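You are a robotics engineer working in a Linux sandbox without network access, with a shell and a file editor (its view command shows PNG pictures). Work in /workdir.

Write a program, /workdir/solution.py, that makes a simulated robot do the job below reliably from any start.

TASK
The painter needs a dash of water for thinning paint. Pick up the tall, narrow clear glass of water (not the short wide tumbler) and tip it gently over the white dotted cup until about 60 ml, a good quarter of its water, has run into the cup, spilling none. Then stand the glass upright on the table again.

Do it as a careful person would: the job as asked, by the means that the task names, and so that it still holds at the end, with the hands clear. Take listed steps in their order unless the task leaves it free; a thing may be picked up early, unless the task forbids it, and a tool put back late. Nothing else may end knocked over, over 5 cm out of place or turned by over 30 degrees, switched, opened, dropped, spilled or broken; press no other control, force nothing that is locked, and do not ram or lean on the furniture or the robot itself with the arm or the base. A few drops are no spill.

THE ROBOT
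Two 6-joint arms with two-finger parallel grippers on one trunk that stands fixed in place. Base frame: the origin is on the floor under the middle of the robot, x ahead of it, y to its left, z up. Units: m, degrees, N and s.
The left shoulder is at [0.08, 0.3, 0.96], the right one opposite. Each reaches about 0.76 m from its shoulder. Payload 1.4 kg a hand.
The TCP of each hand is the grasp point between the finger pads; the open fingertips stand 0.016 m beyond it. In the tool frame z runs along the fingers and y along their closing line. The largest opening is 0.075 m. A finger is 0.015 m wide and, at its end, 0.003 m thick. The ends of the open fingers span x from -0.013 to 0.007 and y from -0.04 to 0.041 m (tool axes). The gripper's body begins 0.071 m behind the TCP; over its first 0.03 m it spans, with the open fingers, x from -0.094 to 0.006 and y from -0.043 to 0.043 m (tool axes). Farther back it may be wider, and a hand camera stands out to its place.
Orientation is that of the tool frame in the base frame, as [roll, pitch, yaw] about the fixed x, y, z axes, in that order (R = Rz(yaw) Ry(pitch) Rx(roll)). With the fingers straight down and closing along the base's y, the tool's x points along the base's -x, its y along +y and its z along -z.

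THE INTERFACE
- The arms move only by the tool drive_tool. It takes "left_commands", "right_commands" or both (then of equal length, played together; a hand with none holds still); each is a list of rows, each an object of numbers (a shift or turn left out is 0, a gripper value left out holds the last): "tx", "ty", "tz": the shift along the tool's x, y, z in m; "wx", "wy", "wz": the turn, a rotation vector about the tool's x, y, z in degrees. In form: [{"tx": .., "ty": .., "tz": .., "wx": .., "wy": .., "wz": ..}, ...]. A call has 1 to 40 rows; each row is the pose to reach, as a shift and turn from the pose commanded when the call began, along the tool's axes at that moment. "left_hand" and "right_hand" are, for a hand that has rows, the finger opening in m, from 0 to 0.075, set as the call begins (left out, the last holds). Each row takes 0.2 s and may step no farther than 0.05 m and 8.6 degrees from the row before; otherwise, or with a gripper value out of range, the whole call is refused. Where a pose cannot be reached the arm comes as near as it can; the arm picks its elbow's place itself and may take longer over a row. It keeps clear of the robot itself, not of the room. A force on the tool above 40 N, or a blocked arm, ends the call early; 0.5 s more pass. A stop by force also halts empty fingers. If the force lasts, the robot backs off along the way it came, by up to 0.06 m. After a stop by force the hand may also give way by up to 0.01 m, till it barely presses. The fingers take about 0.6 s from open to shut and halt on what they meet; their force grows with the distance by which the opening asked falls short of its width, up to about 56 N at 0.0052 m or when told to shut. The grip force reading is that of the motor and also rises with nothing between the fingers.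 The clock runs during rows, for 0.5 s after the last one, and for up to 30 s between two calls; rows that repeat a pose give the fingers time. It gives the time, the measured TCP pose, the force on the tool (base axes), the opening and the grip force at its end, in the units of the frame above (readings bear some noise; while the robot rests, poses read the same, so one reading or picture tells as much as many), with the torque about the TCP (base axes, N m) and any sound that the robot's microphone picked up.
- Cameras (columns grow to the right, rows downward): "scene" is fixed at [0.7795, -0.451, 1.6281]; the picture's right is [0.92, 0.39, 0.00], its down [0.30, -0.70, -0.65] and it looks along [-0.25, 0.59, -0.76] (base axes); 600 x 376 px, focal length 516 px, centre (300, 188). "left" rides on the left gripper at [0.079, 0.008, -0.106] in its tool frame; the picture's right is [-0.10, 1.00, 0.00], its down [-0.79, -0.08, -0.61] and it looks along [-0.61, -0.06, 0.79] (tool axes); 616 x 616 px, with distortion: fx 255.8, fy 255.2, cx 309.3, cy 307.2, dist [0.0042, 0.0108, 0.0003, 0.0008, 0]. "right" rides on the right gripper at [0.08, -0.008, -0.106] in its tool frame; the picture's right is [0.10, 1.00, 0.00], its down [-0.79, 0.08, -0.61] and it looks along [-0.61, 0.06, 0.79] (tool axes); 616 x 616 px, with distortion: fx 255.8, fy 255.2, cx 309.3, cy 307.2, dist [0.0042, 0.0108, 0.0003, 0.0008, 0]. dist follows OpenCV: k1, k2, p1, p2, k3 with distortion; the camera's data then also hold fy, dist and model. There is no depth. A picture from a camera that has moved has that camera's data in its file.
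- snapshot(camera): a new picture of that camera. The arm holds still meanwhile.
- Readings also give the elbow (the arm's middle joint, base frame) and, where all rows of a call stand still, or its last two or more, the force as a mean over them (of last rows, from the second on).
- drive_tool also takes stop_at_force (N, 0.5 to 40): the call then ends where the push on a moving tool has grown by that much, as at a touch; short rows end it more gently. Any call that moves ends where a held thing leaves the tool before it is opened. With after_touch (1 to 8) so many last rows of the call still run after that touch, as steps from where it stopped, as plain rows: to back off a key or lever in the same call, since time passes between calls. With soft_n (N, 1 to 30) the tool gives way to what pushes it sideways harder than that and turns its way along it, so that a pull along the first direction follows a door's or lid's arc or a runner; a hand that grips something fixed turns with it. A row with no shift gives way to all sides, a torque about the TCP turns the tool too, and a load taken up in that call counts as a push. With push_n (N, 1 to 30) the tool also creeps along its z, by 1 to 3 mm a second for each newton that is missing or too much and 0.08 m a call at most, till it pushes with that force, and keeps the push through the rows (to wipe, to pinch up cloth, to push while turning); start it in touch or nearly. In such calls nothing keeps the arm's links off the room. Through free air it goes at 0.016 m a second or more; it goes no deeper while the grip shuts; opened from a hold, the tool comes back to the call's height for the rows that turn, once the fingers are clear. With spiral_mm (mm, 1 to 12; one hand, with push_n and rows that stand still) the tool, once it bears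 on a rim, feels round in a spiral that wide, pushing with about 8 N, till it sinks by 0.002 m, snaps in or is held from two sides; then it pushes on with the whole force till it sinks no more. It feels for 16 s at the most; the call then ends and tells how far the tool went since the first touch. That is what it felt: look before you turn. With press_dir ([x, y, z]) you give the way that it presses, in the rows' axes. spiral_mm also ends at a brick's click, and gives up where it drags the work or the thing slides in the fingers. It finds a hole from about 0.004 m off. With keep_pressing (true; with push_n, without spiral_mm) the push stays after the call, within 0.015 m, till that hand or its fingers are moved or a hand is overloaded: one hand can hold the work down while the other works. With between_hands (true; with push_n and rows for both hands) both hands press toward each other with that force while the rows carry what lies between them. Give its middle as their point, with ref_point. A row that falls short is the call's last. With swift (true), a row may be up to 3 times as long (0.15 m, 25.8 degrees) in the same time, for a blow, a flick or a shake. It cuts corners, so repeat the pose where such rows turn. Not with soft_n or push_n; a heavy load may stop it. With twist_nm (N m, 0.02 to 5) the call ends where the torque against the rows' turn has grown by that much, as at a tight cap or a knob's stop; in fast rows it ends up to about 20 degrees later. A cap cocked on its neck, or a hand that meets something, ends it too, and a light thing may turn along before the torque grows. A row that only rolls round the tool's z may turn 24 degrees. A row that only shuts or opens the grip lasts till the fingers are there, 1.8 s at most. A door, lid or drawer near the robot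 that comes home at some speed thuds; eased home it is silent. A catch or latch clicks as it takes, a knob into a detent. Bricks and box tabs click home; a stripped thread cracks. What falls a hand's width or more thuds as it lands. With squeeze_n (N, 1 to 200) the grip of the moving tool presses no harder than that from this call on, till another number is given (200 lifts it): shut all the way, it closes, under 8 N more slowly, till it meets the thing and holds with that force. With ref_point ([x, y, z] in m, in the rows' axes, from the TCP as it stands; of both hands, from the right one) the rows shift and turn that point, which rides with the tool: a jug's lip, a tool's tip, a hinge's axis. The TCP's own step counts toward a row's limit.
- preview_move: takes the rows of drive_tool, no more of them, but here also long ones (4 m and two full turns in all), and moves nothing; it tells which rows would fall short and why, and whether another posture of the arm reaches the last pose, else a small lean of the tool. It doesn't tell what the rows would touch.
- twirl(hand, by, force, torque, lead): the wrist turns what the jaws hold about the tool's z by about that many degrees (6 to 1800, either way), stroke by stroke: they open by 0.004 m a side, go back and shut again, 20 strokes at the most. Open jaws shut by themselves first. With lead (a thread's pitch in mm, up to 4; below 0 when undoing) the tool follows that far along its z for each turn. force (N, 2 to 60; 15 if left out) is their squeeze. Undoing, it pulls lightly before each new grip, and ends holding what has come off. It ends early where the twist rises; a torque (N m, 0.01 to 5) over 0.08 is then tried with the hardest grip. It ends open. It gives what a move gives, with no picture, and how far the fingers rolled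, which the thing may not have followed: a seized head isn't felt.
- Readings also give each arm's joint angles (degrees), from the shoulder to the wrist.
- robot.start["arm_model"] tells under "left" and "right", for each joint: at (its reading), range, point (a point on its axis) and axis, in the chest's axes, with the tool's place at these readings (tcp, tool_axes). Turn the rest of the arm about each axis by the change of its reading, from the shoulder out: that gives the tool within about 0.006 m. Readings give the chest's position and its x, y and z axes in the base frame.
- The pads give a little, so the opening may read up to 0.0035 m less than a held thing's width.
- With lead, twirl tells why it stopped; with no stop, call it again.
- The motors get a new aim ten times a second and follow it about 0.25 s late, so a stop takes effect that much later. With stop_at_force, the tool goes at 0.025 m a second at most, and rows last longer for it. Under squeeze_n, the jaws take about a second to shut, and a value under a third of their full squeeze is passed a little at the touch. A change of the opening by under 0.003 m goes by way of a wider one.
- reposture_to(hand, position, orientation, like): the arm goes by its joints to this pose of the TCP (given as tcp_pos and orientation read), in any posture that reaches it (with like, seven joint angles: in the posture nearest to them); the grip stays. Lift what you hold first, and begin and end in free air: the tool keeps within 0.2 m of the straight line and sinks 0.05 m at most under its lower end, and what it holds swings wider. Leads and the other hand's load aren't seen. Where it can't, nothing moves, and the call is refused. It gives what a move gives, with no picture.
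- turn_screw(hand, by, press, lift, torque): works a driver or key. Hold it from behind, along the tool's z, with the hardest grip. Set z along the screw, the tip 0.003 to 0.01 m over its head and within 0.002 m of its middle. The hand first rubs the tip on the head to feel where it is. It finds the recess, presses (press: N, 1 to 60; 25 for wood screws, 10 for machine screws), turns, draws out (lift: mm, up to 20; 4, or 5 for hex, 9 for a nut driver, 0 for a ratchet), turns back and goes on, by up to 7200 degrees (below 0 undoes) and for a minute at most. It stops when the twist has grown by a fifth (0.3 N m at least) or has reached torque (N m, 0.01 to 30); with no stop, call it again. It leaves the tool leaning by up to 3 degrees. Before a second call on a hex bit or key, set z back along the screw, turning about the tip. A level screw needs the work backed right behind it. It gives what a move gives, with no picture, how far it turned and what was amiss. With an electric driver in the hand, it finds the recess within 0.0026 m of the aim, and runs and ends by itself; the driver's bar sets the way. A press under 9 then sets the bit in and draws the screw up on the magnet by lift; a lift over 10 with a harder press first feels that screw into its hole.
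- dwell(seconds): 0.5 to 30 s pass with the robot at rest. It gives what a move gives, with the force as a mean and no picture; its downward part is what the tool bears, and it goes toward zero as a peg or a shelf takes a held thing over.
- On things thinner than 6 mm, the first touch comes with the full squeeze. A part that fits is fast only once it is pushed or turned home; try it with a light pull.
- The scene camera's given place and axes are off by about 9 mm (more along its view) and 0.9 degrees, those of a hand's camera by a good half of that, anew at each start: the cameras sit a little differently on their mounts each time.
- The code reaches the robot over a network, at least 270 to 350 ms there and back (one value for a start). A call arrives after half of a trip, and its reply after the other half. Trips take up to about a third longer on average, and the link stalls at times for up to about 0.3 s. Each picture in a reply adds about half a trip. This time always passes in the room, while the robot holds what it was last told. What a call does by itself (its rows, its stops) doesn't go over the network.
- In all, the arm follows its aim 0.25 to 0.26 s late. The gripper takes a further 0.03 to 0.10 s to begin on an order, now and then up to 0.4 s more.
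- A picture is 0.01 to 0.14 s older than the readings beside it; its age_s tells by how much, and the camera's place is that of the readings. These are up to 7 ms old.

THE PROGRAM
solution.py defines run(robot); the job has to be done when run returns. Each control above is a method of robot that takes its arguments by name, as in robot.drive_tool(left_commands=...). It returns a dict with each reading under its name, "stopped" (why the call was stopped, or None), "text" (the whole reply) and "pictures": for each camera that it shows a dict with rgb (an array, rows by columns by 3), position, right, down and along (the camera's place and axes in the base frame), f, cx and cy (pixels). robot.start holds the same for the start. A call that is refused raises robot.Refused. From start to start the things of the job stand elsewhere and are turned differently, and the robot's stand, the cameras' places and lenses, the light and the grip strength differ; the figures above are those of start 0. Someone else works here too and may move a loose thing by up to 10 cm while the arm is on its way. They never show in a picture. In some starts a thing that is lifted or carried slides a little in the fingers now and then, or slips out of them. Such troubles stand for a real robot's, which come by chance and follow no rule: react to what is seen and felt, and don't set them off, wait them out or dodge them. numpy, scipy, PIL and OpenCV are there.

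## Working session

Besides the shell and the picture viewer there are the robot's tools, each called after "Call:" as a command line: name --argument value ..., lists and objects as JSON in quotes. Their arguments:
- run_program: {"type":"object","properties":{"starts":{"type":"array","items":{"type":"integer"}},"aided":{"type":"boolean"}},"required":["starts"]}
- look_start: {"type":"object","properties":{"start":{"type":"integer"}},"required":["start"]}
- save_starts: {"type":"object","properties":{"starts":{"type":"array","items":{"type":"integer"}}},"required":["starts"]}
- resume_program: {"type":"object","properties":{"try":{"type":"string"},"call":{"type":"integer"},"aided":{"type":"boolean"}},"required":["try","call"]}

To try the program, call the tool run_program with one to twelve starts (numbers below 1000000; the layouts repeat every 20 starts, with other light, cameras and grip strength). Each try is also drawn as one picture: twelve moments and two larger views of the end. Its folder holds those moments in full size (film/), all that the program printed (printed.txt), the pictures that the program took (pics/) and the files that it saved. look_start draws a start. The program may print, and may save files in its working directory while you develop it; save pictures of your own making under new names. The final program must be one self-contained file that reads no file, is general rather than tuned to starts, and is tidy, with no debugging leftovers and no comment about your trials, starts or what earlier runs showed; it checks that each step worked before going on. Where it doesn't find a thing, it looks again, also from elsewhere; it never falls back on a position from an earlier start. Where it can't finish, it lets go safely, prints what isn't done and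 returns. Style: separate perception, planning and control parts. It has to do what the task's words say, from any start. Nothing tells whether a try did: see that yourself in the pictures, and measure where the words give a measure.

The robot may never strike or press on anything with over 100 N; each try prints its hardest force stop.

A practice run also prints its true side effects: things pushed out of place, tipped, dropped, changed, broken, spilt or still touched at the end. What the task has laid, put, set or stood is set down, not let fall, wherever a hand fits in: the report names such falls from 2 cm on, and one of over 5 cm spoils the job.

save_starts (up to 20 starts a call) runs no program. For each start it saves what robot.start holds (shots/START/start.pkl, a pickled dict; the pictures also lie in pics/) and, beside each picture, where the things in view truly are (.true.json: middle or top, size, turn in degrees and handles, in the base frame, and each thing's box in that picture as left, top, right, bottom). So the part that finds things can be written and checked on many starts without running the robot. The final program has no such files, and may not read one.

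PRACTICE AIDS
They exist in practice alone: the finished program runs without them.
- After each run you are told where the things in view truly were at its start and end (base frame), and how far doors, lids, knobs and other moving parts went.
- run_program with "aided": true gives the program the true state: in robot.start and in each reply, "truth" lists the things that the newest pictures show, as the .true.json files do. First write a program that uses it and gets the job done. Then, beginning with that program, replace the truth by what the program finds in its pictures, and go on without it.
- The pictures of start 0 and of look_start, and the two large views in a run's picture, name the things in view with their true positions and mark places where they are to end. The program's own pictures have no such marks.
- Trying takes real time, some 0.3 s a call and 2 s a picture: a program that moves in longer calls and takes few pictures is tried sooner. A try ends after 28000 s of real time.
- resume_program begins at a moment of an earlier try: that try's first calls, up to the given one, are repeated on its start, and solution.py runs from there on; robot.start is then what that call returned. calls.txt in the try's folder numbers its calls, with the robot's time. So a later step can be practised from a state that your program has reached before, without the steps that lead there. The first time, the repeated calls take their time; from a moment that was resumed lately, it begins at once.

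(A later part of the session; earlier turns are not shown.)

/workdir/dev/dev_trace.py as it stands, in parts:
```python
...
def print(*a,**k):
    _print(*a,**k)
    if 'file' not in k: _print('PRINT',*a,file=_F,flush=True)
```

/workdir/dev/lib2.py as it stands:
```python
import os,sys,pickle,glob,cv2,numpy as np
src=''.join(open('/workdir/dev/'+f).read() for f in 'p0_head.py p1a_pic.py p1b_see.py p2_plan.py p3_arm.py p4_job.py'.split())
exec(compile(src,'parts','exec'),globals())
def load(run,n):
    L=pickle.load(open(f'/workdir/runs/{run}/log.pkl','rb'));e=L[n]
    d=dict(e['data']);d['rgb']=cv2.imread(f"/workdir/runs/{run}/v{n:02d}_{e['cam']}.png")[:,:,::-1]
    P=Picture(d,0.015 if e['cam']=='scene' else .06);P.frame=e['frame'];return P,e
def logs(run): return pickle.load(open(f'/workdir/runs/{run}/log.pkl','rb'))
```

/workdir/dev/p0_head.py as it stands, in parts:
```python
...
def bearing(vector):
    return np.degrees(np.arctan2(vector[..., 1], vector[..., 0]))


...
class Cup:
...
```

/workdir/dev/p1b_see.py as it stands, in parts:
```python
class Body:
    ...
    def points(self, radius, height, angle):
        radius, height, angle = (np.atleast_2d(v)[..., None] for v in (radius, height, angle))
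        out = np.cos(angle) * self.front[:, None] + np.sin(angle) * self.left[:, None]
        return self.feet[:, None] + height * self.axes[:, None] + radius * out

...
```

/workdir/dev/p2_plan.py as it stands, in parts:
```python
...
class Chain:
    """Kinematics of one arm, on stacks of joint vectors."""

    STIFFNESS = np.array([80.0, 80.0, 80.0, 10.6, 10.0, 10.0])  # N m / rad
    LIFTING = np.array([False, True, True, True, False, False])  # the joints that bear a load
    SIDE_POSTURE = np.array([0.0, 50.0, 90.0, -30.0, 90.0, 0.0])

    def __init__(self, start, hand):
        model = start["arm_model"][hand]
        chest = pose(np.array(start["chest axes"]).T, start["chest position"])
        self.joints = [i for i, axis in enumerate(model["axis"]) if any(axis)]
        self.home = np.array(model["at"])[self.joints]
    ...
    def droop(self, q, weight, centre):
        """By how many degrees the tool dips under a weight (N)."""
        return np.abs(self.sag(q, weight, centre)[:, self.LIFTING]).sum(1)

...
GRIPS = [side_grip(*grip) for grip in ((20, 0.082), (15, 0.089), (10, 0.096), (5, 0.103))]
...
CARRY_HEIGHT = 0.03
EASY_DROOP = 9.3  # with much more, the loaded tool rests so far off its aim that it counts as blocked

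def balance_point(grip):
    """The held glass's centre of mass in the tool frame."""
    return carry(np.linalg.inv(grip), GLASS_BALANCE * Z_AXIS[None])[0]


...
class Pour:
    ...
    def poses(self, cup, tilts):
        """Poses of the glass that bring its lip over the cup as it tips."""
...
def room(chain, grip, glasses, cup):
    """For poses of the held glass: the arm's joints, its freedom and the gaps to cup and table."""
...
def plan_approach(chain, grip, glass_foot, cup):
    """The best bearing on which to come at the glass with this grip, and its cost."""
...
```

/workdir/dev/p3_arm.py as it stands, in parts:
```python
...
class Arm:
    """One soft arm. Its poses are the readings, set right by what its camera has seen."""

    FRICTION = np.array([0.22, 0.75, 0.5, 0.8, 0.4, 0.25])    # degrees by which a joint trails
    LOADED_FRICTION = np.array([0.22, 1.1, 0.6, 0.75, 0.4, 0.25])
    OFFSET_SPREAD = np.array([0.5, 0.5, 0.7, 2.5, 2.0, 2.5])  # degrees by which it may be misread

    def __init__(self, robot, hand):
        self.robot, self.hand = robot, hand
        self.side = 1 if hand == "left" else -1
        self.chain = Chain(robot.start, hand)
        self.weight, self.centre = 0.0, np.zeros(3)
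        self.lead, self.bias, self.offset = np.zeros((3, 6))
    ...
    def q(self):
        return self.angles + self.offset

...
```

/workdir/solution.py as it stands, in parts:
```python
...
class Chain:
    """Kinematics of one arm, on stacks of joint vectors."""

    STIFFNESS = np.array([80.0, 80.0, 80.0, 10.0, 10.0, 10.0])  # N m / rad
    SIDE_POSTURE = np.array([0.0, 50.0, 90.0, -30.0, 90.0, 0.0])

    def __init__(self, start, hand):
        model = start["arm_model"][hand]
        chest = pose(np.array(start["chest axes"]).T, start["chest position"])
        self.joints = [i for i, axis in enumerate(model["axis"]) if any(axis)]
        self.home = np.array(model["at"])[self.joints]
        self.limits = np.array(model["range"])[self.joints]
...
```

```bash
cd /workdir/dev; python - <<'E'
def sub(f,a,b):
    t=open(f).read();assert t.count(a)==1,(f,a);open(f,'w').write(t.replace(a,b))
sub('p2_plan.py','80.0, 10.6, 10.0','80.0, 10.0, 10.0')
sub('p2_plan.py','EASY_DROOP = 9.3','EASY_DROOP = 9.4')
sub('p3_arm.py','[0.22, 1.1, 0.6, 0.75, 0.4, 0.25]','[0.22, 1.05, 0.5, 0.6, 0.4, 0.25]')
E
cat > ad2.py <<'E'
exec(open('/workdir/dev/lib2.py').read())
L=pickle.load(open('lay.pkl','rb'))
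for n,hand,gi in ((18,'left',2),(10,'left',0),(0,'right',1),(14,'right',0)):
    s,foot,cf,h=L[n];cup=Cup(cf,h);ch=Chain(s,hand);grip=GRIPS[gi];out=bearing(cup.foot-ch.points[0]);rows=[]
    print(n,[round(plan_approach(ch,g,foot,cup)[1],1) for g in GRIPS])
    for side in (-1,1):
      for swing in range(-60,61,15):
        for spin in (55,65,75,90):
            p=Pour(out+side*(spin+swing),-side*spin,.056);G=p.poses(cup,(0,20,35,52,62,68,76));q,fr,cg,tg=room(ch,grip,G,cup)
            if fr.min()<10 or cg.min()<.012 or tg.min()<.01: continue
            d=ch.droop(q,5.0,balance_point(grip));rows.append((d[[0,2,3]].max(),f"  side {side} swing {swing} spin {spin} droop {d[[0,2,3]].round(1)} free {fr.min():.0f} cup {cg.min()*1e3:.0f} tab {tg.min()*1e3:.0f} q5 {q[:,4].min():.0f}-{q[:,4].max():.0f} way {np.linalg.norm(G[0,:2,3]-foot[:2]):.2f}"))
    print('\n'.join(r for _,r in sorted(rows)[:7]))
E
python ad2.py
```

```text
18 [np.float64(2.3), np.float64(1.1), np.float64(0.5), np.float64(0.2)]
  side 1 swing -45 spin 65 droop [6.7 3.8 2.2] free 24 cup 24 tab 44 q5 26-35 way 0.34
  side -1 swing -45 spin 65 droop [6.7 3.8 2.2] free 24 cup 24 tab 44 q5 145-154 way 0.39
  side 1 swing -45 spin 75 droop [7.1 4.5 3.2] free 17 cup 23 tab 44 q5 19-39 way 0.32
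  side -1 swing -45 spin 75 droop [7.1 4.5 3.2] free 17 cup 23 tab 44 q5 141-161 way 0.40
  side 1 swing -45 spin 90 droop [7.6 5.6 4.7] free 19 cup 16 tab 44 q5 21-44 way 0.29
  side -1 swing -45 spin 90 droop [7.6 5.6 4.7] free 19 cup 16 tab 44 q5 136-159 way 0.41
  side 1 swing -30 spin 55 droop [8.2 5.4 3.6] free 19 cup 26 tab 44 q5 37-57 way 0.33
10 [np.float64(0.3), np.float64(0.0), np.float64(0.0), np.float64(0.5)]
  side -1 swing -45 spin 90 droop [7.7 5.5 4.6] free 13 cup 17 tab 52 q5 132-165 way 0.34
  side 1 swing -45 spin 90 droop [7.7 5.5 4.6] free 13 cup 17 tab 52 q5 15-48 way 0.20
  side 1 swing 15 spin 55 droop [8.5 8.3 7.7] free 55 cup 24 tab 52 q5 61-123 way 0.14
  side -1 swing 15 spin 55 droop [8.5 8.3 7.7] free 55 cup 24 tab 52 q5 57-119 way 0.35
  side 1 swing 30 spin 55 droop [7.6 8.5 8.5] free 39 cup 24 tab 52 q5 75-139 way 0.11
  side -1 swing 30 spin 55 droop [7.6 8.5 8.5] free 39 cup 24 tab 52 q5 41-105 way 0.35
  side -1 swing -30 spin 75 droop [8.6 6.3 5.1] free 24 cup 21 tab 52 q5 114-154 way 0.34
0 [np.float64(0.9), np.float64(0.2), np.float64(0.0), np.float64(0.4)]
  side -1 swing -30 spin 90 droop [9.6 8.2 7.5] free 29 cup 17 tab 48 q5 38-66 way 0.32
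  side 1 swing -30 spin 90 droop [9.6 8.2 7.5] free 29 cup 17 tab 48 q5 114-142 way 0.10
  side 1 swing 15 spin 65 droop [9.5 9.7 9.5] free 29 cup 22 tab 48 q5 59-109 way 0.06
  side -1 swing 15 spin 65 droop [9.5 9.7 9.5] free 29 cup 22 tab 48 q5 71-121 way 0.33
  side 1 swing 0 spin 65 droop [9.9 9.1 8.4] free 18 cup 22 tab 48 q5 77-124 way 0.09
  side -1 swing 0 spin 65 droop [9.9 9.1 8.4] free 18 cup 22 tab 48 q5 56-103 way 0.32
  side -1 swing -15 spin 75 droop [10.   8.7  7.9] free 24 cup 21 tab 48 q5 45-84 way 0.32
14 [np.float64(0.0), np.float64(0.0), np.float64(0.4), np.float64(0.8)]
  side -1 swing -45 spin 90 droop [7.8 5.7 4.8] free 13 cup 17 tab 52 q5 15-48 way 0.29
  side 1 swing -45 spin 90 droop [7.8 5.7 4.8] free 13 cup 17 tab 52 q5 132-165 way 0.13
  side -1 swing 30 spin 55 droop [7.8 8.6 8.6] free 40 cup 24 tab 52 q5 75-138 way 0.31
  side 1 swing 30 spin 55 droop [7.8 8.6 8.6] free 40 cup 24 tab 52 q5 42-105 way 0.04
  side 1 swing 15 spin 55 droop [8.7 8.4 7.8] free 47 cup 24 tab 52 q5 58-119 way 0.07
  side -1 swing 15 spin 55 droop [8.7 8.4 7.8] free 47 cup 24 tab 52 q5 61-122 way 0.30
  side -1 swing -30 spin 75 droop [8.7 6.5 5.3] free 24 cup 21 tab 52 q5 26-65 way 0.29
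```

```bash
cd /workdir/dev; ls; cat mk.sh; wc -l p0_head* p1a_pic* p1b_see* p2_plan.py p3_arm.py p4_job.py
```

```text
ad1.py
ad2.py
an1.py
an2.py
c1.py
cam.py
cs1.py
cs2.py
cs3.py
cupset.py
data.py
dev_log.py
dev_trace.py
devlib.py
drops.py
e1.py
e2.py
e3.py
e4.py
e5.py
e6.py
e7.py
f1.py
final_v1.py
fits.pkl
g1.py
g2.pkl
g2.py
hookA.py
hookB.py
hookC.py
kin.py
lay.pkl
lib2.py
mk.sh
mont.py
mot.py
moved.py
mv1.py
mv2.py
near.py
o1.pkl
o1.py
p0_head.py
p1a_old.py
p1a_pic.py
p1b_see.py
p2_old.py
p2_plan.py
p2_plan_v1.bak
p3_arm.py
p3_arm_v1.bak
p3_old.py
p4_job.py
p4_job_v1.bak
prof.pkl
qc.py
s1.py
s2.py
seq.py
sm.sh
t1.py
t2.py
t3.py
t4.py
t5.py
th1.py
th2.py
tl1.py
tl2.py
tmp_hook.py
verify.py
w1.py
w2.py
w3.py
wl1.py
wl2.py
wl3.py
wl4.py
xp1.py
xp_head.py
z1.py
z2.py
z3.py
z4.py
z5.py
#!/bin/sh
cd /workdir/dev; cat p0_head.py p1a_pic.py p1b_see.py p2_plan.py p3_arm.py p4_job.py "$@" > ../solution.py; python -m py_compile ../solution.py && wc -l ../solution.py
  130 p0_head.py
  115 p1a_pic.py
  238 p1b_see.py
  243 p2_plan.py
  159 p3_arm.py
  344 p4_job.py
 1229 total
```

```bash
cd /workdir/dev; cat p0_head.py; cat p2_plan.py
```

```text
"""Pour about 60 ml of water from the tall glass into the dotted cup and stand the glass back.

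Parts: geometry, perception (pictures to places and water levels), planning (kinematics,
clearance, choice of grasp and pour) and control (moving the soft arms, the job's steps).
Lengths are in m, angles in degrees, volumes in ml.
"""
from dataclasses import dataclass
from functools import cached_property

import cv2
import numpy as np
from scipy.optimize import brentq, least_squares
from scipy.spatial.transform import Rotation

# ---------------------------------------------------------------- the things

TABLE_Z = 0.76
WANTED_ML = 60.0

GLASS_HEIGHT = 0.150
GLASS_FOOT_RADIUS = 0.0297
GLASS_RIM_RADIUS = 0.0316
GLASS_WALL = 0.0012
GLASS_BASE = 0.0137    # thickness of its bottom
GLASS_WEIGHT = 2.85    # N, empty
GLASS_BALANCE = 0.058  # height of its centre of mass
FULL_LEVEL = 0.097     # where its water is first looked for; the level is measured before pouring
WATER_INDEX = 1.33

CUP_HEIGHT = 0.076
CUP_RADIUS = 0.050
CUP_PROFILE = np.polyfit((0.008, 0.020, 0.035, 0.050, 0.068),  # radius of its wall by height
                         (0.032, 0.0358, 0.042, 0.0446, 0.0459), 3)

# ------------------------------------------------------------------ geometry

X_AXIS, Y_AXIS, Z_AXIS = np.eye(3)


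def turn(axis, degrees):
    """Rotation matrix (or a stack of them) about a unit axis."""
    return Rotation.from_rotvec(np.multiply.outer(degrees, axis), degrees=True).as_matrix()


def rotvec(rotation):
    return Rotation.from_matrix(rotation).as_rotvec(degrees=True)


def pose(rotation=np.eye(3), position=(0.0, 0.0, 0.0)):
    """4 x 4 pose (or a stack of them)."""
    rotation, position = np.asarray(rotation, float), np.asarray(position, float)
    out = np.zeros(np.broadcast_shapes(rotation.shape[:-2], position.shape[:-1]) + (4, 4))
    out[..., :3, :3], out[..., :3, 3], out[..., 3, 3] = rotation, position, 1.0
    return out


def carry(frame, points):
    """Points given in a frame (or a stack of frames), expressed in its parent."""
    return points @ np.swapaxes(frame[..., :3, :3], -1, -2) + frame[..., None, :3, 3]


def unit(vectors):
    return vectors / np.maximum(np.linalg.norm(vectors, axis=-1, keepdims=True), 1e-12)


def heading(degrees):
    a = np.radians(degrees)
    return np.stack([np.cos(a), np.sin(a), np.zeros_like(a)], -1)


def bearing(vector):
    return np.degrees(np.arctan2(vector[..., 1], vector[..., 0]))


def nearest_rotation(matrix):
    u, _, v = np.linalg.svd(matrix)
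    return u @ v


def blend(start, end, share):
    """The pose (or poses) at this share of the straight way from start to end."""
    spin = rotvec(end[:3, :3] @ start[:3, :3].T)
    return pose(turn(spin, share) @ start[:3, :3],
                start[:3, 3] + np.multiply.outer(share, end[:3, 3] - start[:3, 3]))


def between(start, end, step, swing):
    """Poses from start (left out) to end, no farther apart than this step and this turn."""
    shift = np.linalg.norm(end[:3, 3] - start[:3, 3])
    spin = np.linalg.norm(rotvec(end[:3, :3] @ start[:3, :3].T))
    count = int(np.ceil(max(shift / step, spin / swing, 1)))
    return blend(start, end, np.arange(1, count + 1) / count)


def glass_radius(height):
    return GLASS_FOOT_RADIUS + (GLASS_RIM_RADIUS - GLASS_FOOT_RADIUS) * height / GLASS_HEIGHT


def inner_radius(height):
    return glass_radius(height) - GLASS_WALL


def upright(foot, yaw):
    """Pose of a standing thing: origin in the middle of its foot, z up, x on this bearing."""
    return pose(turn(Z_AXIS, yaw), foot)


def water_ml(level, tilt=0.0):
    """Water in the glass when it stands at this level on the side toward which the glass tips."""
    radius = inner_radius((level + GLASS_BASE) / 2)
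    across = np.linspace(-radius, radius, 401)
    depth = np.maximum(level - GLASS_BASE - (radius - across) * np.tan(np.radians(tilt)), 0)
    return 1e6 * (depth * 2 * np.sqrt(np.abs(radius ** 2 - across ** 2))).sum() * radius / 200


def level_of(millilitres):
    return brentq(lambda level: water_ml(level) - millilitres, GLASS_BASE, GLASS_HEIGHT)


def brim_tilt(millilitres):
    """Tilt at which this much water reaches the lip."""
    return brentq(lambda tilt: water_ml(GLASS_HEIGHT, tilt) - millilitres, 0.0, 89.0)


@dataclass
class Cup:
    foot: np.ndarray
    handle: float  # bearing


# ------------------------------------------------------------------ planning

class Chain:
    """Kinematics of one arm, on stacks of joint vectors."""

    STIFFNESS = np.array([80.0, 80.0, 80.0, 10.0, 10.0, 10.0])  # N m / rad
    LIFTING = np.array([False, True, True, True, False, False])  # the joints that bear a load
    SIDE_POSTURE = np.array([0.0, 50.0, 90.0, -30.0, 90.0, 0.0])

    def __init__(self, start, hand):
        model = start["arm_model"][hand]
        chest = pose(np.array(start["chest axes"]).T, start["chest position"])
        self.joints = [i for i, axis in enumerate(model["axis"]) if any(axis)]
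        self.home = np.array(model["at"])[self.joints]
        self.limits = np.array(model["range"])[self.joints]
        self.axes = unit(np.array(model["axis"])[self.joints] @ chest[:3, :3].T)
        self.points = carry(chest, np.array(model["point"])[self.joints])
        self.tool = chest @ pose(nearest_rotation(np.array(model["tool_axes"]).T), model["tcp"])

    def forward(self, q):
        """Tool poses, with each joint's axis and a point on it."""
        frame, axes, points = pose(position=np.zeros((len(q), 3))), [], []
        for axis, point, angle in zip(self.axes, self.points, (q - self.home).T):
            axes.append(frame[:, :3, :3] @ axis)
            points.append(carry(frame, point[None])[:, 0])
            spin = turn(axis, angle)
            frame = frame @ pose(spin, point - spin @ point)
        return frame @ self.tool, np.stack(axes, 1), np.stack(points, 1)

    def inverse(self, tools, seed=None):
        """Joint vectors for tool poses, and whether each pose is reached."""
        q = np.tile(self.SIDE_POSTURE if seed is None else seed, (len(tools), 1))
        if seed is None:
            q[:, 0] = bearing(tools[:, :3, 3] - self.points[0]) * self.axes[0, 2]
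        for _ in range(30):
            now, axes, points = self.forward(q)
            spin = np.radians(rotvec(tools[:, :3, :3] @ np.swapaxes(now[:, :3, :3], 1, 2)))
            error = np.hstack([tools[:, :3, 3] - now[:, :3, 3], 0.2 * spin])
            miss = np.linalg.norm(error, axis=1)
            if miss.max() < 1e-4:
                break
            jac = np.concatenate([np.cross(axes, now[:, None, :3, 3] - points), 0.2 * axes], 2)
            step = np.linalg.solve(jac @ np.swapaxes(jac, 1, 2) + 3e-5 * np.eye(6),
                                   jac @ error[..., None])[..., 0]
            step = np.degrees(step)
            step *= 15 / np.maximum(np.abs(step).max(1, keepdims=True), 15)
            q = np.clip(q + step, *self.limits.T)
        return q, miss < 1e-3

    def sag(self, q, weight, centre):
        """How far the joints give way under a weight (N) at a point of the tool frame."""
        tools, axes, points = self.forward(q)
        lever = np.cross(axes, carry(tools, centre[None]) - points)[..., 2]
        return np.degrees(-lever * np.reshape(weight, (-1, 1)) / self.STIFFNESS)

    def droop(self, q, weight, centre):
        """By how many degrees the tool dips under a weight (N)."""
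        return np.abs(self.sag(q, weight, centre)[:, self.LIFTING]).sum(1)

    def freedom(self, q):
        """Degrees left to the nearest joint limit or to the stretched elbow."""
        _, _, points = self.forward(q)
        upper, fore = unit(points[:, 2] - points[:, 1]), unit(points[:, 3] - points[:, 2])
        bend = np.degrees(np.arccos(np.clip((upper * fore).sum(1), -1, 1)))
        margin = np.minimum(q - self.limits[:, 0], self.limits[:, 1] - q).min(1)
        return np.minimum(margin, bend - 5)


# Balls (x, y, z, radius) that cover the hand, in the tool frame.
HAND_BALLS = np.array(
    [(x, side * y, z, r) for side in (-1, 1) for x, y, z, r in (
        (-0.003, 0.038, 0.008, 0.008), (-0.005, 0.040, -0.012, 0.010),
        (-0.006, 0.043, -0.034, 0.012), (-0.003, 0.052, -0.058, 0.011),
        (-0.028, 0.042, -0.058, 0.013), (-0.012, 0.026, -0.087, 0.020),
        (-0.044, 0.026, -0.087, 0.020), (-0.076, 0.026, -0.087, 0.020))]
    + [(-0.044, 0.0, -0.125, 0.040), (0.015, 0.0, -0.120, 0.012),
       (0.045, 0.0, -0.115, 0.012), (0.082, 0.0, -0.112, 0.021)])
GLASS_BALLS = np.array([(0.0, 0.0, z, glass_radius(z)) for z in np.linspace(0.03, 0.12, 7)]
                       + [(*(glass_radius(z) - 0.006) * heading(a)[:2], z, 0.006)
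                          for z in (0.005, 0.132, 0.145) for a in np.arange(0.0, 360, 30)])


def arm_balls(chain, q):
    """Centres and radii of balls that cover the hand, the wrist and the forearm."""
    tools, _, points = chain.forward(q)
    links = np.stack([points[:, 4], points[:, 3], 0.7 * points[:, 3] + 0.3 * points[:, 2]], 1)
    return (np.concatenate([carry(tools, HAND_BALLS[:, :3]), links], 1),
            np.r_[HAND_BALLS[:, 3], 0.05, 0.045, 0.04])


def gap_to_column(centres, radii, foot, radius, height):
    """Least gap between balls and an upright cylinder."""
    out = np.linalg.norm(centres[..., :2] - foot[:2], axis=-1) - radius
    over = centres[..., 2] - foot[2] - height
    gap = np.hypot(np.maximum(out, 0), np.maximum(over, 0)) + np.minimum(np.maximum(out, over), 0)
    return (gap - radii).min(-1)


def gap_to_cup(cup, centres, radii):
    handle = cup.foot + 0.064 * heading(cup.handle)
    return np.minimum(gap_to_column(centres, radii, cup.foot, CUP_RADIUS + 0.002, CUP_HEIGHT),
                      gap_to_column(centres, radii, handle, 0.02, 0.072))


def side_grip(pitch, height):
    """Pose of the tool in the glass's frame: fingers level across it, camera underneath."""
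    return pose(turn(Y_AXIS, 90.0 + pitch), (0.003, 0.0, height))


GRIPS = [side_grip(*grip) for grip in ((20, 0.082), (15, 0.089), (10, 0.096), (5, 0.103))]
HIGHEST_GRIP = 0.113  # any higher, the fingers are too near the lip
FIRST_LOOK = pose(turn(Y_AXIS, 122.0), (-0.145, 0.0, 0.160))  # in the glass's frame
STAND_OFFS = (0.10, 0.055, 0.0)
CARRY_HEIGHT = 0.03
EASY_DROOP = 9.4  # with much more, the loaded tool rests so far off its aim that it counts as blocked


def balance_point(grip):
    """The held glass's centre of mass in the tool frame."""
    return carry(np.linalg.inv(grip), GLASS_BALANCE * Z_AXIS[None])[0]


def backed_off(grip, distance):
    return pose(position=(-distance, 0.0, distance / 20)) @ grip


def raised(frame, height):
    return pose(position=height * Z_AXIS) @ frame


@dataclass
class Pour:
    direction: float  # bearing in which the glass tips
    spin: float       # turn of the glass's frame about its own axis, from that bearing
    rise: float       # height of the lip over the cup's rim

    def poses(self, cup, tilts):
        """Poses of the glass that bring its lip over the cup as it tips."""
        tilts = np.asarray(tilts, float)
        back = np.interp(tilts, (0, 30, 45, 56, 62), (0.105, 0.068, 0.042, 0.022, 0.013))
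        low = CUP_HEIGHT + self.rise
        height = np.interp(tilts, (0, 45, 56, 62, 70),
                           (GLASS_HEIGHT + CARRY_HEIGHT, low + 0.028, low + 0.014, low + 0.007, low))
        lip = cup.foot - np.outer(back, heading(self.direction)) + np.outer(height, Z_AXIS)
        lean = turn(Z_AXIS, self.direction) @ turn(Y_AXIS, tilts)
        return pose(lean @ turn(Z_AXIS, self.spin),
                    lip - lean @ (GLASS_RIM_RADIUS, 0.0, GLASS_HEIGHT))


@dataclass
class Plan:
    hand: str
    grip: np.ndarray
    yaw: float
    cost: float


def shortfall(value, wanted):
    return np.maximum(1 - value / wanted, 0)


def room(chain, grip, glasses, cup):
    """For poses of the held glass: the arm's joints, its freedom and the gaps to cup and table."""
    q, reached = chain.inverse(glasses @ grip)
    centres, radii = arm_balls(chain, q)
    cup_gap = np.minimum(gap_to_cup(cup, centres, radii),
                         gap_to_cup(cup, carry(glasses, GLASS_BALLS[:, :3]), GLASS_BALLS[:, 3]))
    table_gap = (centres[..., 2] - radii).min(1) - cup.foot[2]
    return q, np.where(reached, chain.freedom(q), -1.0), cup_gap, table_gap


def plan_pour(chain, grip, cup, glass_foot):
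    """The best way to tip the glass over the cup with this grip, and its cost."""
    tilts = (0, 20, 40, 56, 62, 68, 76)
    outward = bearing(cup.foot - chain.points[0])
    pours = [Pour(outward + side * (spin + swing), -side * spin, rise)
             for side in (-1, 1) for swing in range(-45, 46, 15) for spin in (65, 75, 90)
             for rise in (0.035, 0.045, 0.056)]
    glasses = np.concatenate([pour.poses(cup, tilts) for pour in pours])
    q, freedom, cup_gap, table_gap = room(chain, grip, glasses, cup)
    risk = (6 * shortfall(cup_gap, 0.02) + 4 * shortfall(table_gap, 0.02)
            + 3 * shortfall(freedom, 35.0) + np.abs(q[:, 4] - 90) / 100
            + 3 * np.maximum(chain.droop(q, 5.0, balance_point(grip)) - EASY_DROOP, 0))
    risk[(freedom < 6) | (cup_gap < 0.006) | (table_gap < 0.008)] = np.inf
    way = np.linalg.norm(glasses[::len(tilts), :2, 3] - glass_foot[:2], axis=1)
    cost = risk.reshape(len(pours), -1).max(1) + 5 * way + [
        30 * pour.rise + abs(abs(pour.spin) - 70) / 40 for pour in pours]
    best = int(np.argmin(cost))
    return pours[best], cost[best]


def approach_risk(chain, grip, places, cup):
    """The risk of coming at (or leaving) the glass in each of these poses; infinite if it can't be done."""
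    ways = np.array([FIRST_LOOK, raised(grip, CARRY_HEIGHT)]
                    + [backed_off(grip, distance) for distance in STAND_OFFS])
    q, reached = chain.inverse((places[:, None] @ ways).reshape(-1, 4, 4))
    cup_gap, freedom = gap_to_cup(cup, *arm_balls(chain, q)), chain.freedom(q)
    risk = 5 * shortfall(cup_gap, 0.04) + 3 * shortfall(freedom, 35.0)
    risk[~reached | (freedom < 4) | (cup_gap < 0.008)] = np.inf
    return risk.reshape(len(places), -1).max(1)


def plan_approach(chain, grip, glass_foot, cup):
    """The best bearing on which to come at the glass with this grip, and its cost."""
    swings = np.arange(-50.0, 51, 10)
    yaws = bearing(glass_foot - chain.points[0]) + swings
    cost = approach_risk(chain, grip, upright(glass_foot, yaws), cup) + np.abs(swings) / 50
    best = int(np.argmin(cost))
    return yaws[best], cost[best]


def plan_return(chain, grip, place, under_hand, cup):
    """Where to stand the glass: as it stood or, if the cup is in the way now, otherwise near by."""
    places = [place] + [upright(foot, plan_approach(chain, grip, foot, cup)[0])
                        for foot in (place[:3, 3], under_hand[:3, 3])]
    risks = approach_risk(chain, grip, np.array(places), cup)
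    gaps = gap_to_cup(cup, carry(np.array(places), GLASS_BALLS[:, :3]), GLASS_BALLS[:, 3])
    free = np.isfinite(risks) & (gaps > 0.015)
    return places[np.argmax(free)] if free.any() else under_hand


def plan_carry(chain, grip, start, end, cup):
    """Poses of the upright glass from start to end: straight, or over the cup if that is in the way."""
    straight = between(start, end, 0.015, 4.0)
    gaps = room(chain, grip, straight, cup)[2]
    if gaps.min() >= min(0.015, gaps[0], gaps[-1]) - 0.002:
        return straight
    corners = [start, raised(start, CUP_HEIGHT), raised(end, CUP_HEIGHT), end]
    return np.concatenate([between(a, b, 0.02, 5.0) for a, b in zip(corners, corners[1:])])


def plan_job(chains, glass_foot, cup):
    """The arm, grip and approach that leave the most room for the whole job, or None."""
    plans = []
    for hand, chain in chains.items():
        for rank, grip in enumerate(GRIPS):
            yaw, cost = plan_approach(chain, grip, glass_foot, cup)
            if np.isfinite(cost):
                cost += plan_pour(chain, grip, cup, glass_foot)[1] + 0.4 * rank
                plans.append(Plan(hand, grip, yaw, cost))
    return min((p for p in plans if np.isfinite(p.cost)), key=lambda p: p.cost, default=None)
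```

```bash
cd /workdir/dev; cat p3_arm.py
```

```text
# ---------------------------------------------------------- control: the arms

class Halt(Exception):
    """A step did not work."""


class Arm:
    """One soft arm. Its poses are the readings, set right by what its camera has seen."""

    FRICTION = np.array([0.22, 0.75, 0.5, 0.8, 0.4, 0.25])    # degrees by which a joint trails
    LOADED_FRICTION = np.array([0.22, 1.05, 0.5, 0.6, 0.4, 0.25])
    OFFSET_SPREAD = np.array([0.5, 0.5, 0.7, 2.5, 2.0, 2.5])  # degrees by which it may be misread

    def __init__(self, robot, hand):
        self.robot, self.hand = robot, hand
        self.side = 1 if hand == "left" else -1
        self.chain = Chain(robot.start, hand)
        self.weight, self.centre = 0.0, np.zeros(3)
        self.lead, self.bias, self.offset = np.zeros((3, 6))
        self.verticals = []
        self.adrift = False  # a stop has changed the aim
        self._note(robot.start)
        self.command = self.goal = self.reading
        self.given_mount = np.linalg.inv(self.reading) @ camera_frame(robot.start["pictures"][hand])
        self.mount = self.given_mount

    @property
    def q(self):
        return self.angles + self.offset

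    @property
    def tool(self):
        return self.chain.forward(self.q[None])[0][0]

    @property
    def width(self):
        return self.reply[f"{self.hand}_width"]

    @property
    def propped(self):
        """Whether the tool has ended well above its goal, as when the table bears what it holds."""
        return self.tool[2, 3] > self.goal[2, 3] + 0.018

    def _read(self, reading, seed):
        self.reading = reading
        self.angles = self.chain.inverse(reading[None], seed)[0][0]

    def _note(self, reply):
        self.reply = reply
        spin = Rotation.from_euler("xyz", reply[f"{self.hand}_orientation"], degrees=True)
        self._read(pose(spin.as_matrix(), reply[f"{self.hand}_tcp_pos"]),
                   np.array(reply[f"{self.hand}_joint angles"])[self.chain.joints])

    def _call(self, control, command, **arguments):
        try:
            self._note(control(**arguments))
        except self.robot.Refused as refusal:
            raise Halt(f"a move of the {self.hand} arm was refused: {refusal}") from None
        self.command = command
        if self.reply["stopped"]:
            self.command, self.adrift = self.reading, True
            raise Halt(f"the {self.hand} arm was stopped: {self.reply['stopped']}")

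    def _send(self, commands, **options):
        commands = np.concatenate([between(a, b, 0.048, 8.2)
                                   for a, b in zip([self.command, *commands], commands)])
        for part in np.array_split(commands, (len(commands) + 39) // 40):
            steps = np.linalg.inv(self.command) @ part
            rows = [dict(zip(("tx", "ty", "tz", "wx", "wy", "wz"), row))
                    for row in np.hstack([steps[:, :3, 3], rotvec(steps[:, :3, :3])]).tolist()]
            self._call(self.robot.drive_tool, part[-1], **{f"{self.hand}_commands": rows}, **options)

    def _follow(self, path, weights):
        """Follow joint vectors, leading each joint by its friction and its sag under the weights."""
        friction, leads = self.FRICTION, []
        if weights.any():
            friction, self.bias = self.LOADED_FRICTION, np.where(Chain.LIFTING, 0.0, self.bias)
        for move in np.diff(np.vstack([self.q, path]), axis=0):
            self.lead = np.clip(self.lead + 3 * move, -friction, friction)
            leads.append(self.lead)
        sag = self.chain.sag(path, weights, self.centre)
        aims = path - self.offset + self.bias - sag + leads
        self.weight, self.goal = weights[-1], self.chain.forward(path[-1:])[0][0]
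        if self.weight:
            # A tool that comes to rest far off its aim counts as blocked: let friction bear all it can.
            eased = np.where(Chain.LIFTING, 1.2 * friction * np.sign(sag[-1]), self.lead)
            aims = np.vstack([aims, aims[-1], aims[-1], aims[-1] - self.lead + eased])
            self.lead = eased
        self._send(self.chain.forward(aims)[0])
        if not self.propped:
            self.bias = np.clip(self.bias + 0.6 * (path[-1] - self.q), -1.5, 1.5)

    def run(self, tools, weights=None):
        """Go to the first of the poses and through the others, one a row, bearing these weights."""
        way_in = between(self.tool, tools[0], 0.016, 5.0)[:-1]
        path, reached = self.chain.inverse(np.concatenate([way_in, tools]), self.q)
        if not reached.all():
            raise Halt(f"the {self.hand} arm cannot reach where it has to go")
        weights = np.full(len(tools), self.weight) if weights is None else weights
        self._follow(path, np.r_[np.full(len(way_in), self.weight), weights])

    def line(self, tool, step=0.012):
        self.run(between(self.tool, tool, step, 4.0))

    def swing_to(self, tool):
        """Go by the joints, empty and in free air."""
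        goal = self.chain.inverse(tool[None])[0][0]
        count = int(np.abs(goal - self.q).max() / 5) + 2
        self._follow(np.linspace(self.q, goal, count + 1)[1:], np.zeros(count))

    def _aim_anew(self, tool, **options):
        self.lead, self.bias = np.zeros((2, 6))
        self._call(self.robot.reposture_to, tool, hand=self.hand, position=tool[:3, 3].tolist(),
                   orientation=Rotation.from_matrix(tool[:3, :3]).as_euler("xyz", True).tolist(),
                   **options)
        self.adrift = False

    def park(self):
        """Go up and aside, out of the way of the other arm and of the scene camera."""
        self._aim_anew(pose(turn(Z_AXIS, 25 * self.side) @ turn(Y_AXIS, 170),
                            (0.30, 0.42 * self.side, 0.98)))

    def stay(self, weight):
        """Aim anew at the present pose, bearing this weight: after a stop the aim is not known."""
        aim = self.angles - self.chain.sag(self.q[None], weight, self.centre)
        self.weight = weight
        self._aim_anew(self.chain.forward(aim)[0][0], like=self.reply[f"{self.hand}_joint angles"])

    def fingers(self, width):
        self._send(np.repeat(self.command[None], 4, 0), **{f"{self.hand}_hand": width})

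    def look(self):
        picture = Picture(self.robot.snapshot(camera=self.hand)["pictures"][self.hand], doubt=0.06)
        self._read(picture.frame @ np.linalg.inv(self.given_mount), self.angles)
        picture.frame = self.tool @ self.mount
        return picture

    def calibrate(self, picture):
        """Set the camera's place right by a picture of the open fingers."""
        error = mount_error(picture, self.tool)
        if error is not None:
            self.mount = pose(position=error) @ self.mount
            picture.frame = self.tool @ self.mount

    def straighten(self, glass):
        """Set the readings right by the standing glass, and give its pose anew."""
        seen = np.linalg.inv(self.tool) @ glass
        self.verticals = self.verticals[-2:] + [(self.angles, seen[:3, 2])]
        angles, axes = (np.array(column) for column in zip(*self.verticals))

        def misfit(offset):
            ups = self.chain.forward(angles + offset)[0][:, :3, :3] @ axes[..., None]
            return np.r_[offset / self.OFFSET_SPREAD, np.degrees(ups[:, :2]).ravel() / 0.5]

        self.offset = least_squares(misfit, self.offset).x
        middle = carry(self.tool @ seen, GLASS_HEIGHT / 2 * Z_AXIS[None])[0]
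        return upright(middle - GLASS_HEIGHT / 2 * Z_AXIS, bearing(glass[:3, 0]))
```

```bash
cd /workdir/dev; cat p4_job.py
```

```text
# --------------------------------------------------- control: the job's steps

class Job:
    """The steps of the job, with what is known of the glass, its water and the cup."""

    # Spreads of a fit: shifts along and turns about the glass's axes (x away from the hand, z up).
    FIRST_SIGHT = (0.018, 0.0, 0.012, 3.0, 3.0, 4.5)
    NEXT_SIGHT = (0.007, 0.0, 0.005, 1.2, 1.2, 2.0)
    IN_HAND = (0.004, 0.002, 0.005, 1.2, 2.0, 0.0)
    TIPPED = (0.0012, 0.0, 0.005, 0.0, 2.5, 0.0)
    SLID = (0.006, 0.002, 0.025, 1.2, 6.0, 0.0)
    LEFT_STANDING = (0.015, 0.002, 0.004, 1.2, 5.0, 0.0)

    AIMING_TILTS = (35.0, 52.0)
    SHORT_ML = 9.0  # a helping that is short by more than this is topped up

    def __init__(self, robot):
        self.robot = robot
        self.arms = {hand: Arm(robot, hand) for hand in ("left", "right")}
        self.arm = None           # the arm that is out at the glass
        self.place = None         # pose of the glass on the table
        self.stands = True        # whether the glass is known to stand there
        self.grip = None          # pose of the tool in the glass's frame, while the glass is held
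        self.grip_sights = 0.0    # how many sights that pose is the mean of
        self.cup = None
        self.shift = np.zeros(3)  # from places in the scene picture to places for the arm
        self.pour, self.tilt = None, 0.0
        self.level, self.first_level = FULL_LEVEL, None
        self.levels_seen = []     # since the last pour
        self.hold_back = 2.0      # degrees by which running water lags behind the tilt

    @property
    def poured(self):
        return 0.0 if self.first_level is None else water_ml(self.first_level) - water_ml(self.level)

    @property
    def weight(self):
        return GLASS_WEIGHT + 0.0098 * water_ml(self.level)

    # Looking

    def scene(self):
        return table_picture(self.robot.snapshot(camera="scene")["pictures"]["scene"])

    def views(self):
        """Pictures of the table: from the scene camera, then from each hand."""
        yield self.scene()
        for arm in self.arms.values():
            arm.swing_to(pose(turn(Z_AXIS, -10 * arm.side) @ turn(Y_AXIS, 150),
                              (0.44, 0.12 * arm.side, 1.0)))
            pictures = [self.scene(), arm.look()]
            arm.park()
            yield from pictures

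    def survey(self):
        """Find the glass and the cup; gives the glass's foot."""
        for arm in self.arms.values():
            arm.park()
        foot = self.cup = None
        for picture in self.views():
            foot = find_glass(picture, self.level) if foot is None else foot
            self.cup = self.cup or find_cup(picture)
            if foot is not None and self.cup:
                return foot
        raise Halt(f"the {'tall glass' if foot is None else 'dotted cup'} was not found")

    def sight_glass(self, picture, spread):
        """Update the place of the standing glass from the hand's picture."""
        glass, score = fit_glass(picture, self.place, picture.position, spread, self.level)
        rival = best_match_round(picture, self.place[:3, 3], self.level) if score < 0.48 else 0.0
        if score < max(0.26, rival - 0.05):
            raise Halt("the glass does not stand where it was expected")
        self.place = self.arm.straighten(glass)

    def find_in_hand(self, picture):
        """The pose of the glass between the fingers, and whether it was seen there."""
        expected, pivot = self.held_glass(), self.arm.tool[:3, 3]
        stands = self.arm.propped and not self.tilt
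        glass, score = fit_glass(picture, expected, pivot, self.TIPPED if self.tilt else self.IN_HAND)
        if score > 0.45:
            return glass, True
        guesses = [(expected @ pose(position=-0.025 * Z_AXIS), self.SLID, 0.04)]
        if stands:
            guesses.append((self.under_fingers(), self.LEFT_STANDING, -0.04))
        for guess, spread, handicap in guesses:
            other, more = fit_glass(picture, guess, pivot, spread)
            if more > score + handicap:
                glass, score = other, more
        if score > 0.26:
            return glass, True
        return (self.under_fingers() if stands else expected), False

    def sight_grip(self):
        """Update the held glass's seat and its water level; gives the picture and how far it has slid."""
        picture = self.arm.look()
        glass, seen = self.find_in_hand(picture)
        grip = np.linalg.inv(glass) @ self.arm.tool
        if not seen:
            self.grip = grip
            return picture, np.inf
        slid = max(np.linalg.norm(grip[:3, 3] - self.grip[:3, 3]),
                   0.09 * np.linalg.norm(grip[2, :3] - self.grip[2, :3]))
        worth = 0.1 if self.tilt else 1.0  # a tipped glass shows its outline less clearly
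        self.grip_sights = worth + (self.grip_sights if slid < 0.0022 else 0.0)
        self.grip = blend(self.grip, grip, worth / self.grip_sights)
        self.arm.centre = balance_point(self.grip)
        level = None if self.tilt or grip[2, 3] > HIGHEST_GRIP else water_level(picture, glass, self.level)
        if level is not None:
            self.levels_seen.append(level)
            self.level = np.median(self.levels_seen)
        return picture, slid

    def held_glass(self):
        return self.arm.tool @ np.linalg.inv(self.grip)

    def under_hand(self):
        """The place on the table under the held glass."""
        glass = self.held_glass()
        return upright(np.r_[glass[:2, 3], self.place[2, 3]], bearing(glass[:3, 0]))

    def under_fingers(self):
        """The place on the table under the fingertips."""
        tool = self.arm.tool
        return upright(np.r_[tool[:2, 3], self.place[2, 3]], bearing(tool[:3, 2]))

    def in_hand(self):
        return self.grip is not None and 0.055 < self.arm.width < 0.067

    def in_air(self):
        return self.in_hand() and self.held_glass()[2, 3] > self.place[2, 3] + 0.008

    # Taking the glass

    def approach(self, foot):
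        """Bring the open fingers round the glass, looking at it on the way."""
        plan = plan_job({hand: arm.chain for hand, arm in self.arms.items()}, foot, self.cup)
        if plan is None:
            raise Halt("no arm can take the glass and tip it over the cup")
        arm, self.place = self.arms[plan.hand], upright(foot, plan.yaw)
        arm.swing_to(self.place @ FIRST_LOOK)
        scene = self.scene()
        now, cup = find_glass(scene, self.level, least=0.38), find_cup(scene) or self.cup
        if (np.linalg.norm(cup.foot - self.cup.foot) > 0.015
                or now is not None and np.linalg.norm(now - foot) > 0.015):
            raise Halt("the glass or the cup has been moved")
        picture = arm.look()
        arm.calibrate(picture)
        self.arm = arm
        self.sight_glass(picture, self.FIRST_SIGHT)
        for distance in STAND_OFFS:
            for _ in range(4):
                arm.line(self.place @ backed_off(plan.grip, distance))
                self.sight_glass(arm.look(), self.NEXT_SIGHT)
                miss = (np.linalg.inv(self.place) @ arm.tool - backed_off(plan.grip, distance))[:3, 3]
                if np.all(np.abs(miss) < (0.005, 0.003 + distance ** 2 / 2, 0.005 + distance / 20)):
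                    break
        if np.abs(miss).max() > 0.008:
            raise Halt("the fingers did not come round the glass")
        self.shift = self.place[:3, 3] - foot
        self.cup = Cup(cup.foot + self.shift, cup.handle)

    def over(self, place):
        """Pose of the glass over a place on the table or, if that is far out, nearer to the arm."""
        reach = np.linalg.norm((place[:3, 3] - self.arm.chain.points[0])[:2])
        return place @ pose(position=(-np.clip(reach - 0.62, 0, STAND_OFFS[0]), 0.0, CARRY_HEIGHT))

    def pick_up(self):
        self.arm.fingers(0.0)
        self.grip = np.linalg.inv(self.place) @ self.arm.tool
        self.grip[1, 3], self.grip_sights = 0.0, 1.0
        self.check_hold()
        self.place = self.under_hand()
        up = raised(self.place, CARRY_HEIGHT)
        way = np.concatenate([[self.place] * 3, between(self.place, up, 0.008, 4.0), [up],
                              between(up, self.over(self.place), 0.015, 4.0)])
        self.stands = False
        self.arm.run(way @ self.grip, self.weight * np.minimum(np.arange(1, len(way) + 1) / 4, 1))
        self.check_hold()

    def check_hold(self):
        """Make sure that the glass sits well enough for pouring; gives what sight_grip gives."""
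        picture, slid = self.sight_grip()
        if not self.in_hand():
            raise Halt("the glass is not in the hand")
        depth, height, slope = self.grip[0, 3], self.grip[2, 3], self.grip[2, 2]
        if height > HIGHEST_GRIP or abs(depth) > 0.016 or not -0.6 < slope < 0.1:
            raise Halt("the glass has slid in the fingers")
        if np.isinf(slid):
            raise Halt("the glass is not seen in the hand")
        return picture, slid

    # Pouring

    def carry_to(self, glass):
        way = plan_carry(self.arm.chain, self.grip, self.held_glass(), glass, self.cup)
        self.arm.run(way @ self.grip)

    def tilt_through(self, tilts, weights=None):
        self.tilt = max(self.tilt, tilts[-1])
        self.arm.run(self.pour.poses(self.cup, tilts) @ self.grip, weights)
        self.tilt = tilts[-1]

    def tilt_to(self, tilt):
        count = int(np.ceil(abs(tilt - self.tilt) / 3))
        if count:
            self.tilt_through(np.linspace(self.tilt, tilt, count + 1)[1:])

    def follow_cup(self):
        """Look for the cup in the scene picture; tells whether it has been moved."""
        cup = find_cup(self.scene())
        moved = cup is not None and np.linalg.norm(cup.foot + self.shift - self.cup.foot) > 0.02
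        if moved:
            self.cup = Cup(cup.foot + self.shift, cup.handle)
        return moved

    def take_aim(self):
        """Bring the lip over the cup, just short of pouring; False if that has to be planned anew."""
        self.follow_cup()
        self.pour, cost = plan_pour(self.arm.chain, self.grip, self.cup, self.held_glass()[:3, 3])
        if not np.isfinite(cost):
            raise Halt("the cup cannot be reached with this grip")
        self.carry_to(self.pour.poses(self.cup, [0.0])[0])
        if self.check_hold()[1] > 0.008 or self.follow_cup():
            return False
        for tilt in self.AIMING_TILTS:
            self.tilt_to(tilt)
            picture, slid = self.check_hold()
            cup = fit_cup(picture, self.cup)
            if cup is None:
                raise Halt("the cup does not stand where it was expected")
            if slid > 0.008:
                self.tilt_to(0.0)
                return False
            self.cup = cup
        return True

    def tip(self):
        """Tip the glass in one even movement till it can hold no more than is to stay in it."""
        self.first_level = self.first_level or self.level
        left = water_ml(self.first_level) - WANTED_ML
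        peak = brim_tilt(left) + self.hold_back
        rising = np.arange(peak, self.tilt + 0.5, -1.9)[::-1]
        tilts = np.r_[rising, [peak] * 7, np.arange(peak - 3, 40, -3.0)]
        before = self.weight
        self.level, self.levels_seen = level_of(left), []
        weights = np.interp(np.arange(len(tilts)) - len(rising), (-5, 3), (before, self.weight))
        self.tilt_through(tilts, weights)
        self.tilt_to(0.0)
        self.sight_grip()
        self.hold_back = min(peak - brim_tilt(water_ml(self.level)), self.hold_back + 2)

    def fill_cup(self):
        for _ in range(5):
            if self.take_aim():
                self.tip()
            if self.poured > WANTED_ML - self.SHORT_ML:
                return
        raise Halt("the cup did not get its water")

    # Standing the glass back

    def lower(self):
        """Carry the glass back, lower it and let the table take its weight."""
        self.tilt_to(0.0)
        self.place = plan_return(self.arm.chain, self.grip, self.place, self.under_hand(), self.cup)
        self.carry_to(self.over(self.place))
        self.sight_grip()
        corners = [self.over(self.place)] + [raised(self.place, z) for z in (CARRY_HEIGHT, 0.008, -0.001)]
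        way = [glass for start, end, step in zip(corners, corners[1:], (0.015, 0.008, 0.003))
               for glass in between(start, end, step, 4.0)]
        way += way[-1:] * 4
        self.arm.run(way @ self.grip, self.arm.weight * np.minimum(np.arange(len(way))[::-1] / 4, 1))

    def put_down(self):
        """Stand the glass on the table and see that it is down and upright."""
        if self.in_air():
            self.lower()
        for _ in range(4):
            if not self.in_hand():
                return
            self.sight_grip()
            leans = self.held_glass()[2, 2] < np.cos(np.radians(4.0))
            if not (leans or self.in_air() or self.arm.weight and not self.arm.propped):
                return
            self.arm.weight = 0.0
            self.arm.line(raised(self.under_hand(), -0.002) @ self.grip, step=0.004)

    def let_go(self):
        """Open the fingers, draw straight back and see that the glass stands."""
        arm, was_held = self.arm, self.in_hand()
        if was_held:
            self.place = self.under_hand()
        elif self.grip is not None:
            self.place = self.under_fingers()
        self.grip, self.tilt, arm.weight, arm.bias = None, 0.0, 0.0, np.zeros(6)
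        if arm.width < 0.055:  # shut fingers may have slid off the rim and into the glass's mouth
            arm.line(raised(arm.tool, 0.03))
        arm.fingers(0.075)
        hand = np.linalg.inv(self.place) @ arm.tool
        arm.line(self.place @ backed_off(hand, max(hand[0, 3] + STAND_OFFS[0], 0.0)))
        if was_held:
            self.sight_glass(arm.look(), self.FIRST_SIGHT)
            self.stands = True

    def back_away(self):
        self.arm.line(self.place @ FIRST_LOOK, step=0.02)

    def withdraw(self):
        """Leave the glass on the table and the hand clear of it, whatever state the job is in."""
        for step in (self.put_down, self.let_go, self.back_away):
            for _ in range(2):
                try:
                    if self.arm.adrift:
                        self.arm.stay(self.weight if self.in_air() else 0.0)
                    step()
                    break
                except Halt as trouble:
                    print(f"Trouble: {trouble}.")
        self.arm = None
        self.stands = self.stands or find_glass(self.scene(), self.level) is not None

    def attempt(self):
        try:
            self.approach(self.survey())
            self.stands = True
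            self.pick_up()
            self.fill_cup()
        except Halt as trouble:
            print(f"Trouble: {trouble}.")
        if self.arm:
            self.withdraw()


def run(robot):
    job = Job(robot)
    for _ in range(8):
        job.attempt()
        if job.poured > WANTED_ML - 1.5 * job.SHORT_ML:
            break
    else:
        print("Not done: the cup has not got its water.")
    if not job.stands:
        print("Not done: the glass was not seen standing on the table again.")
    print(f"About {job.poured:.0f} ml have left the glass.")
```

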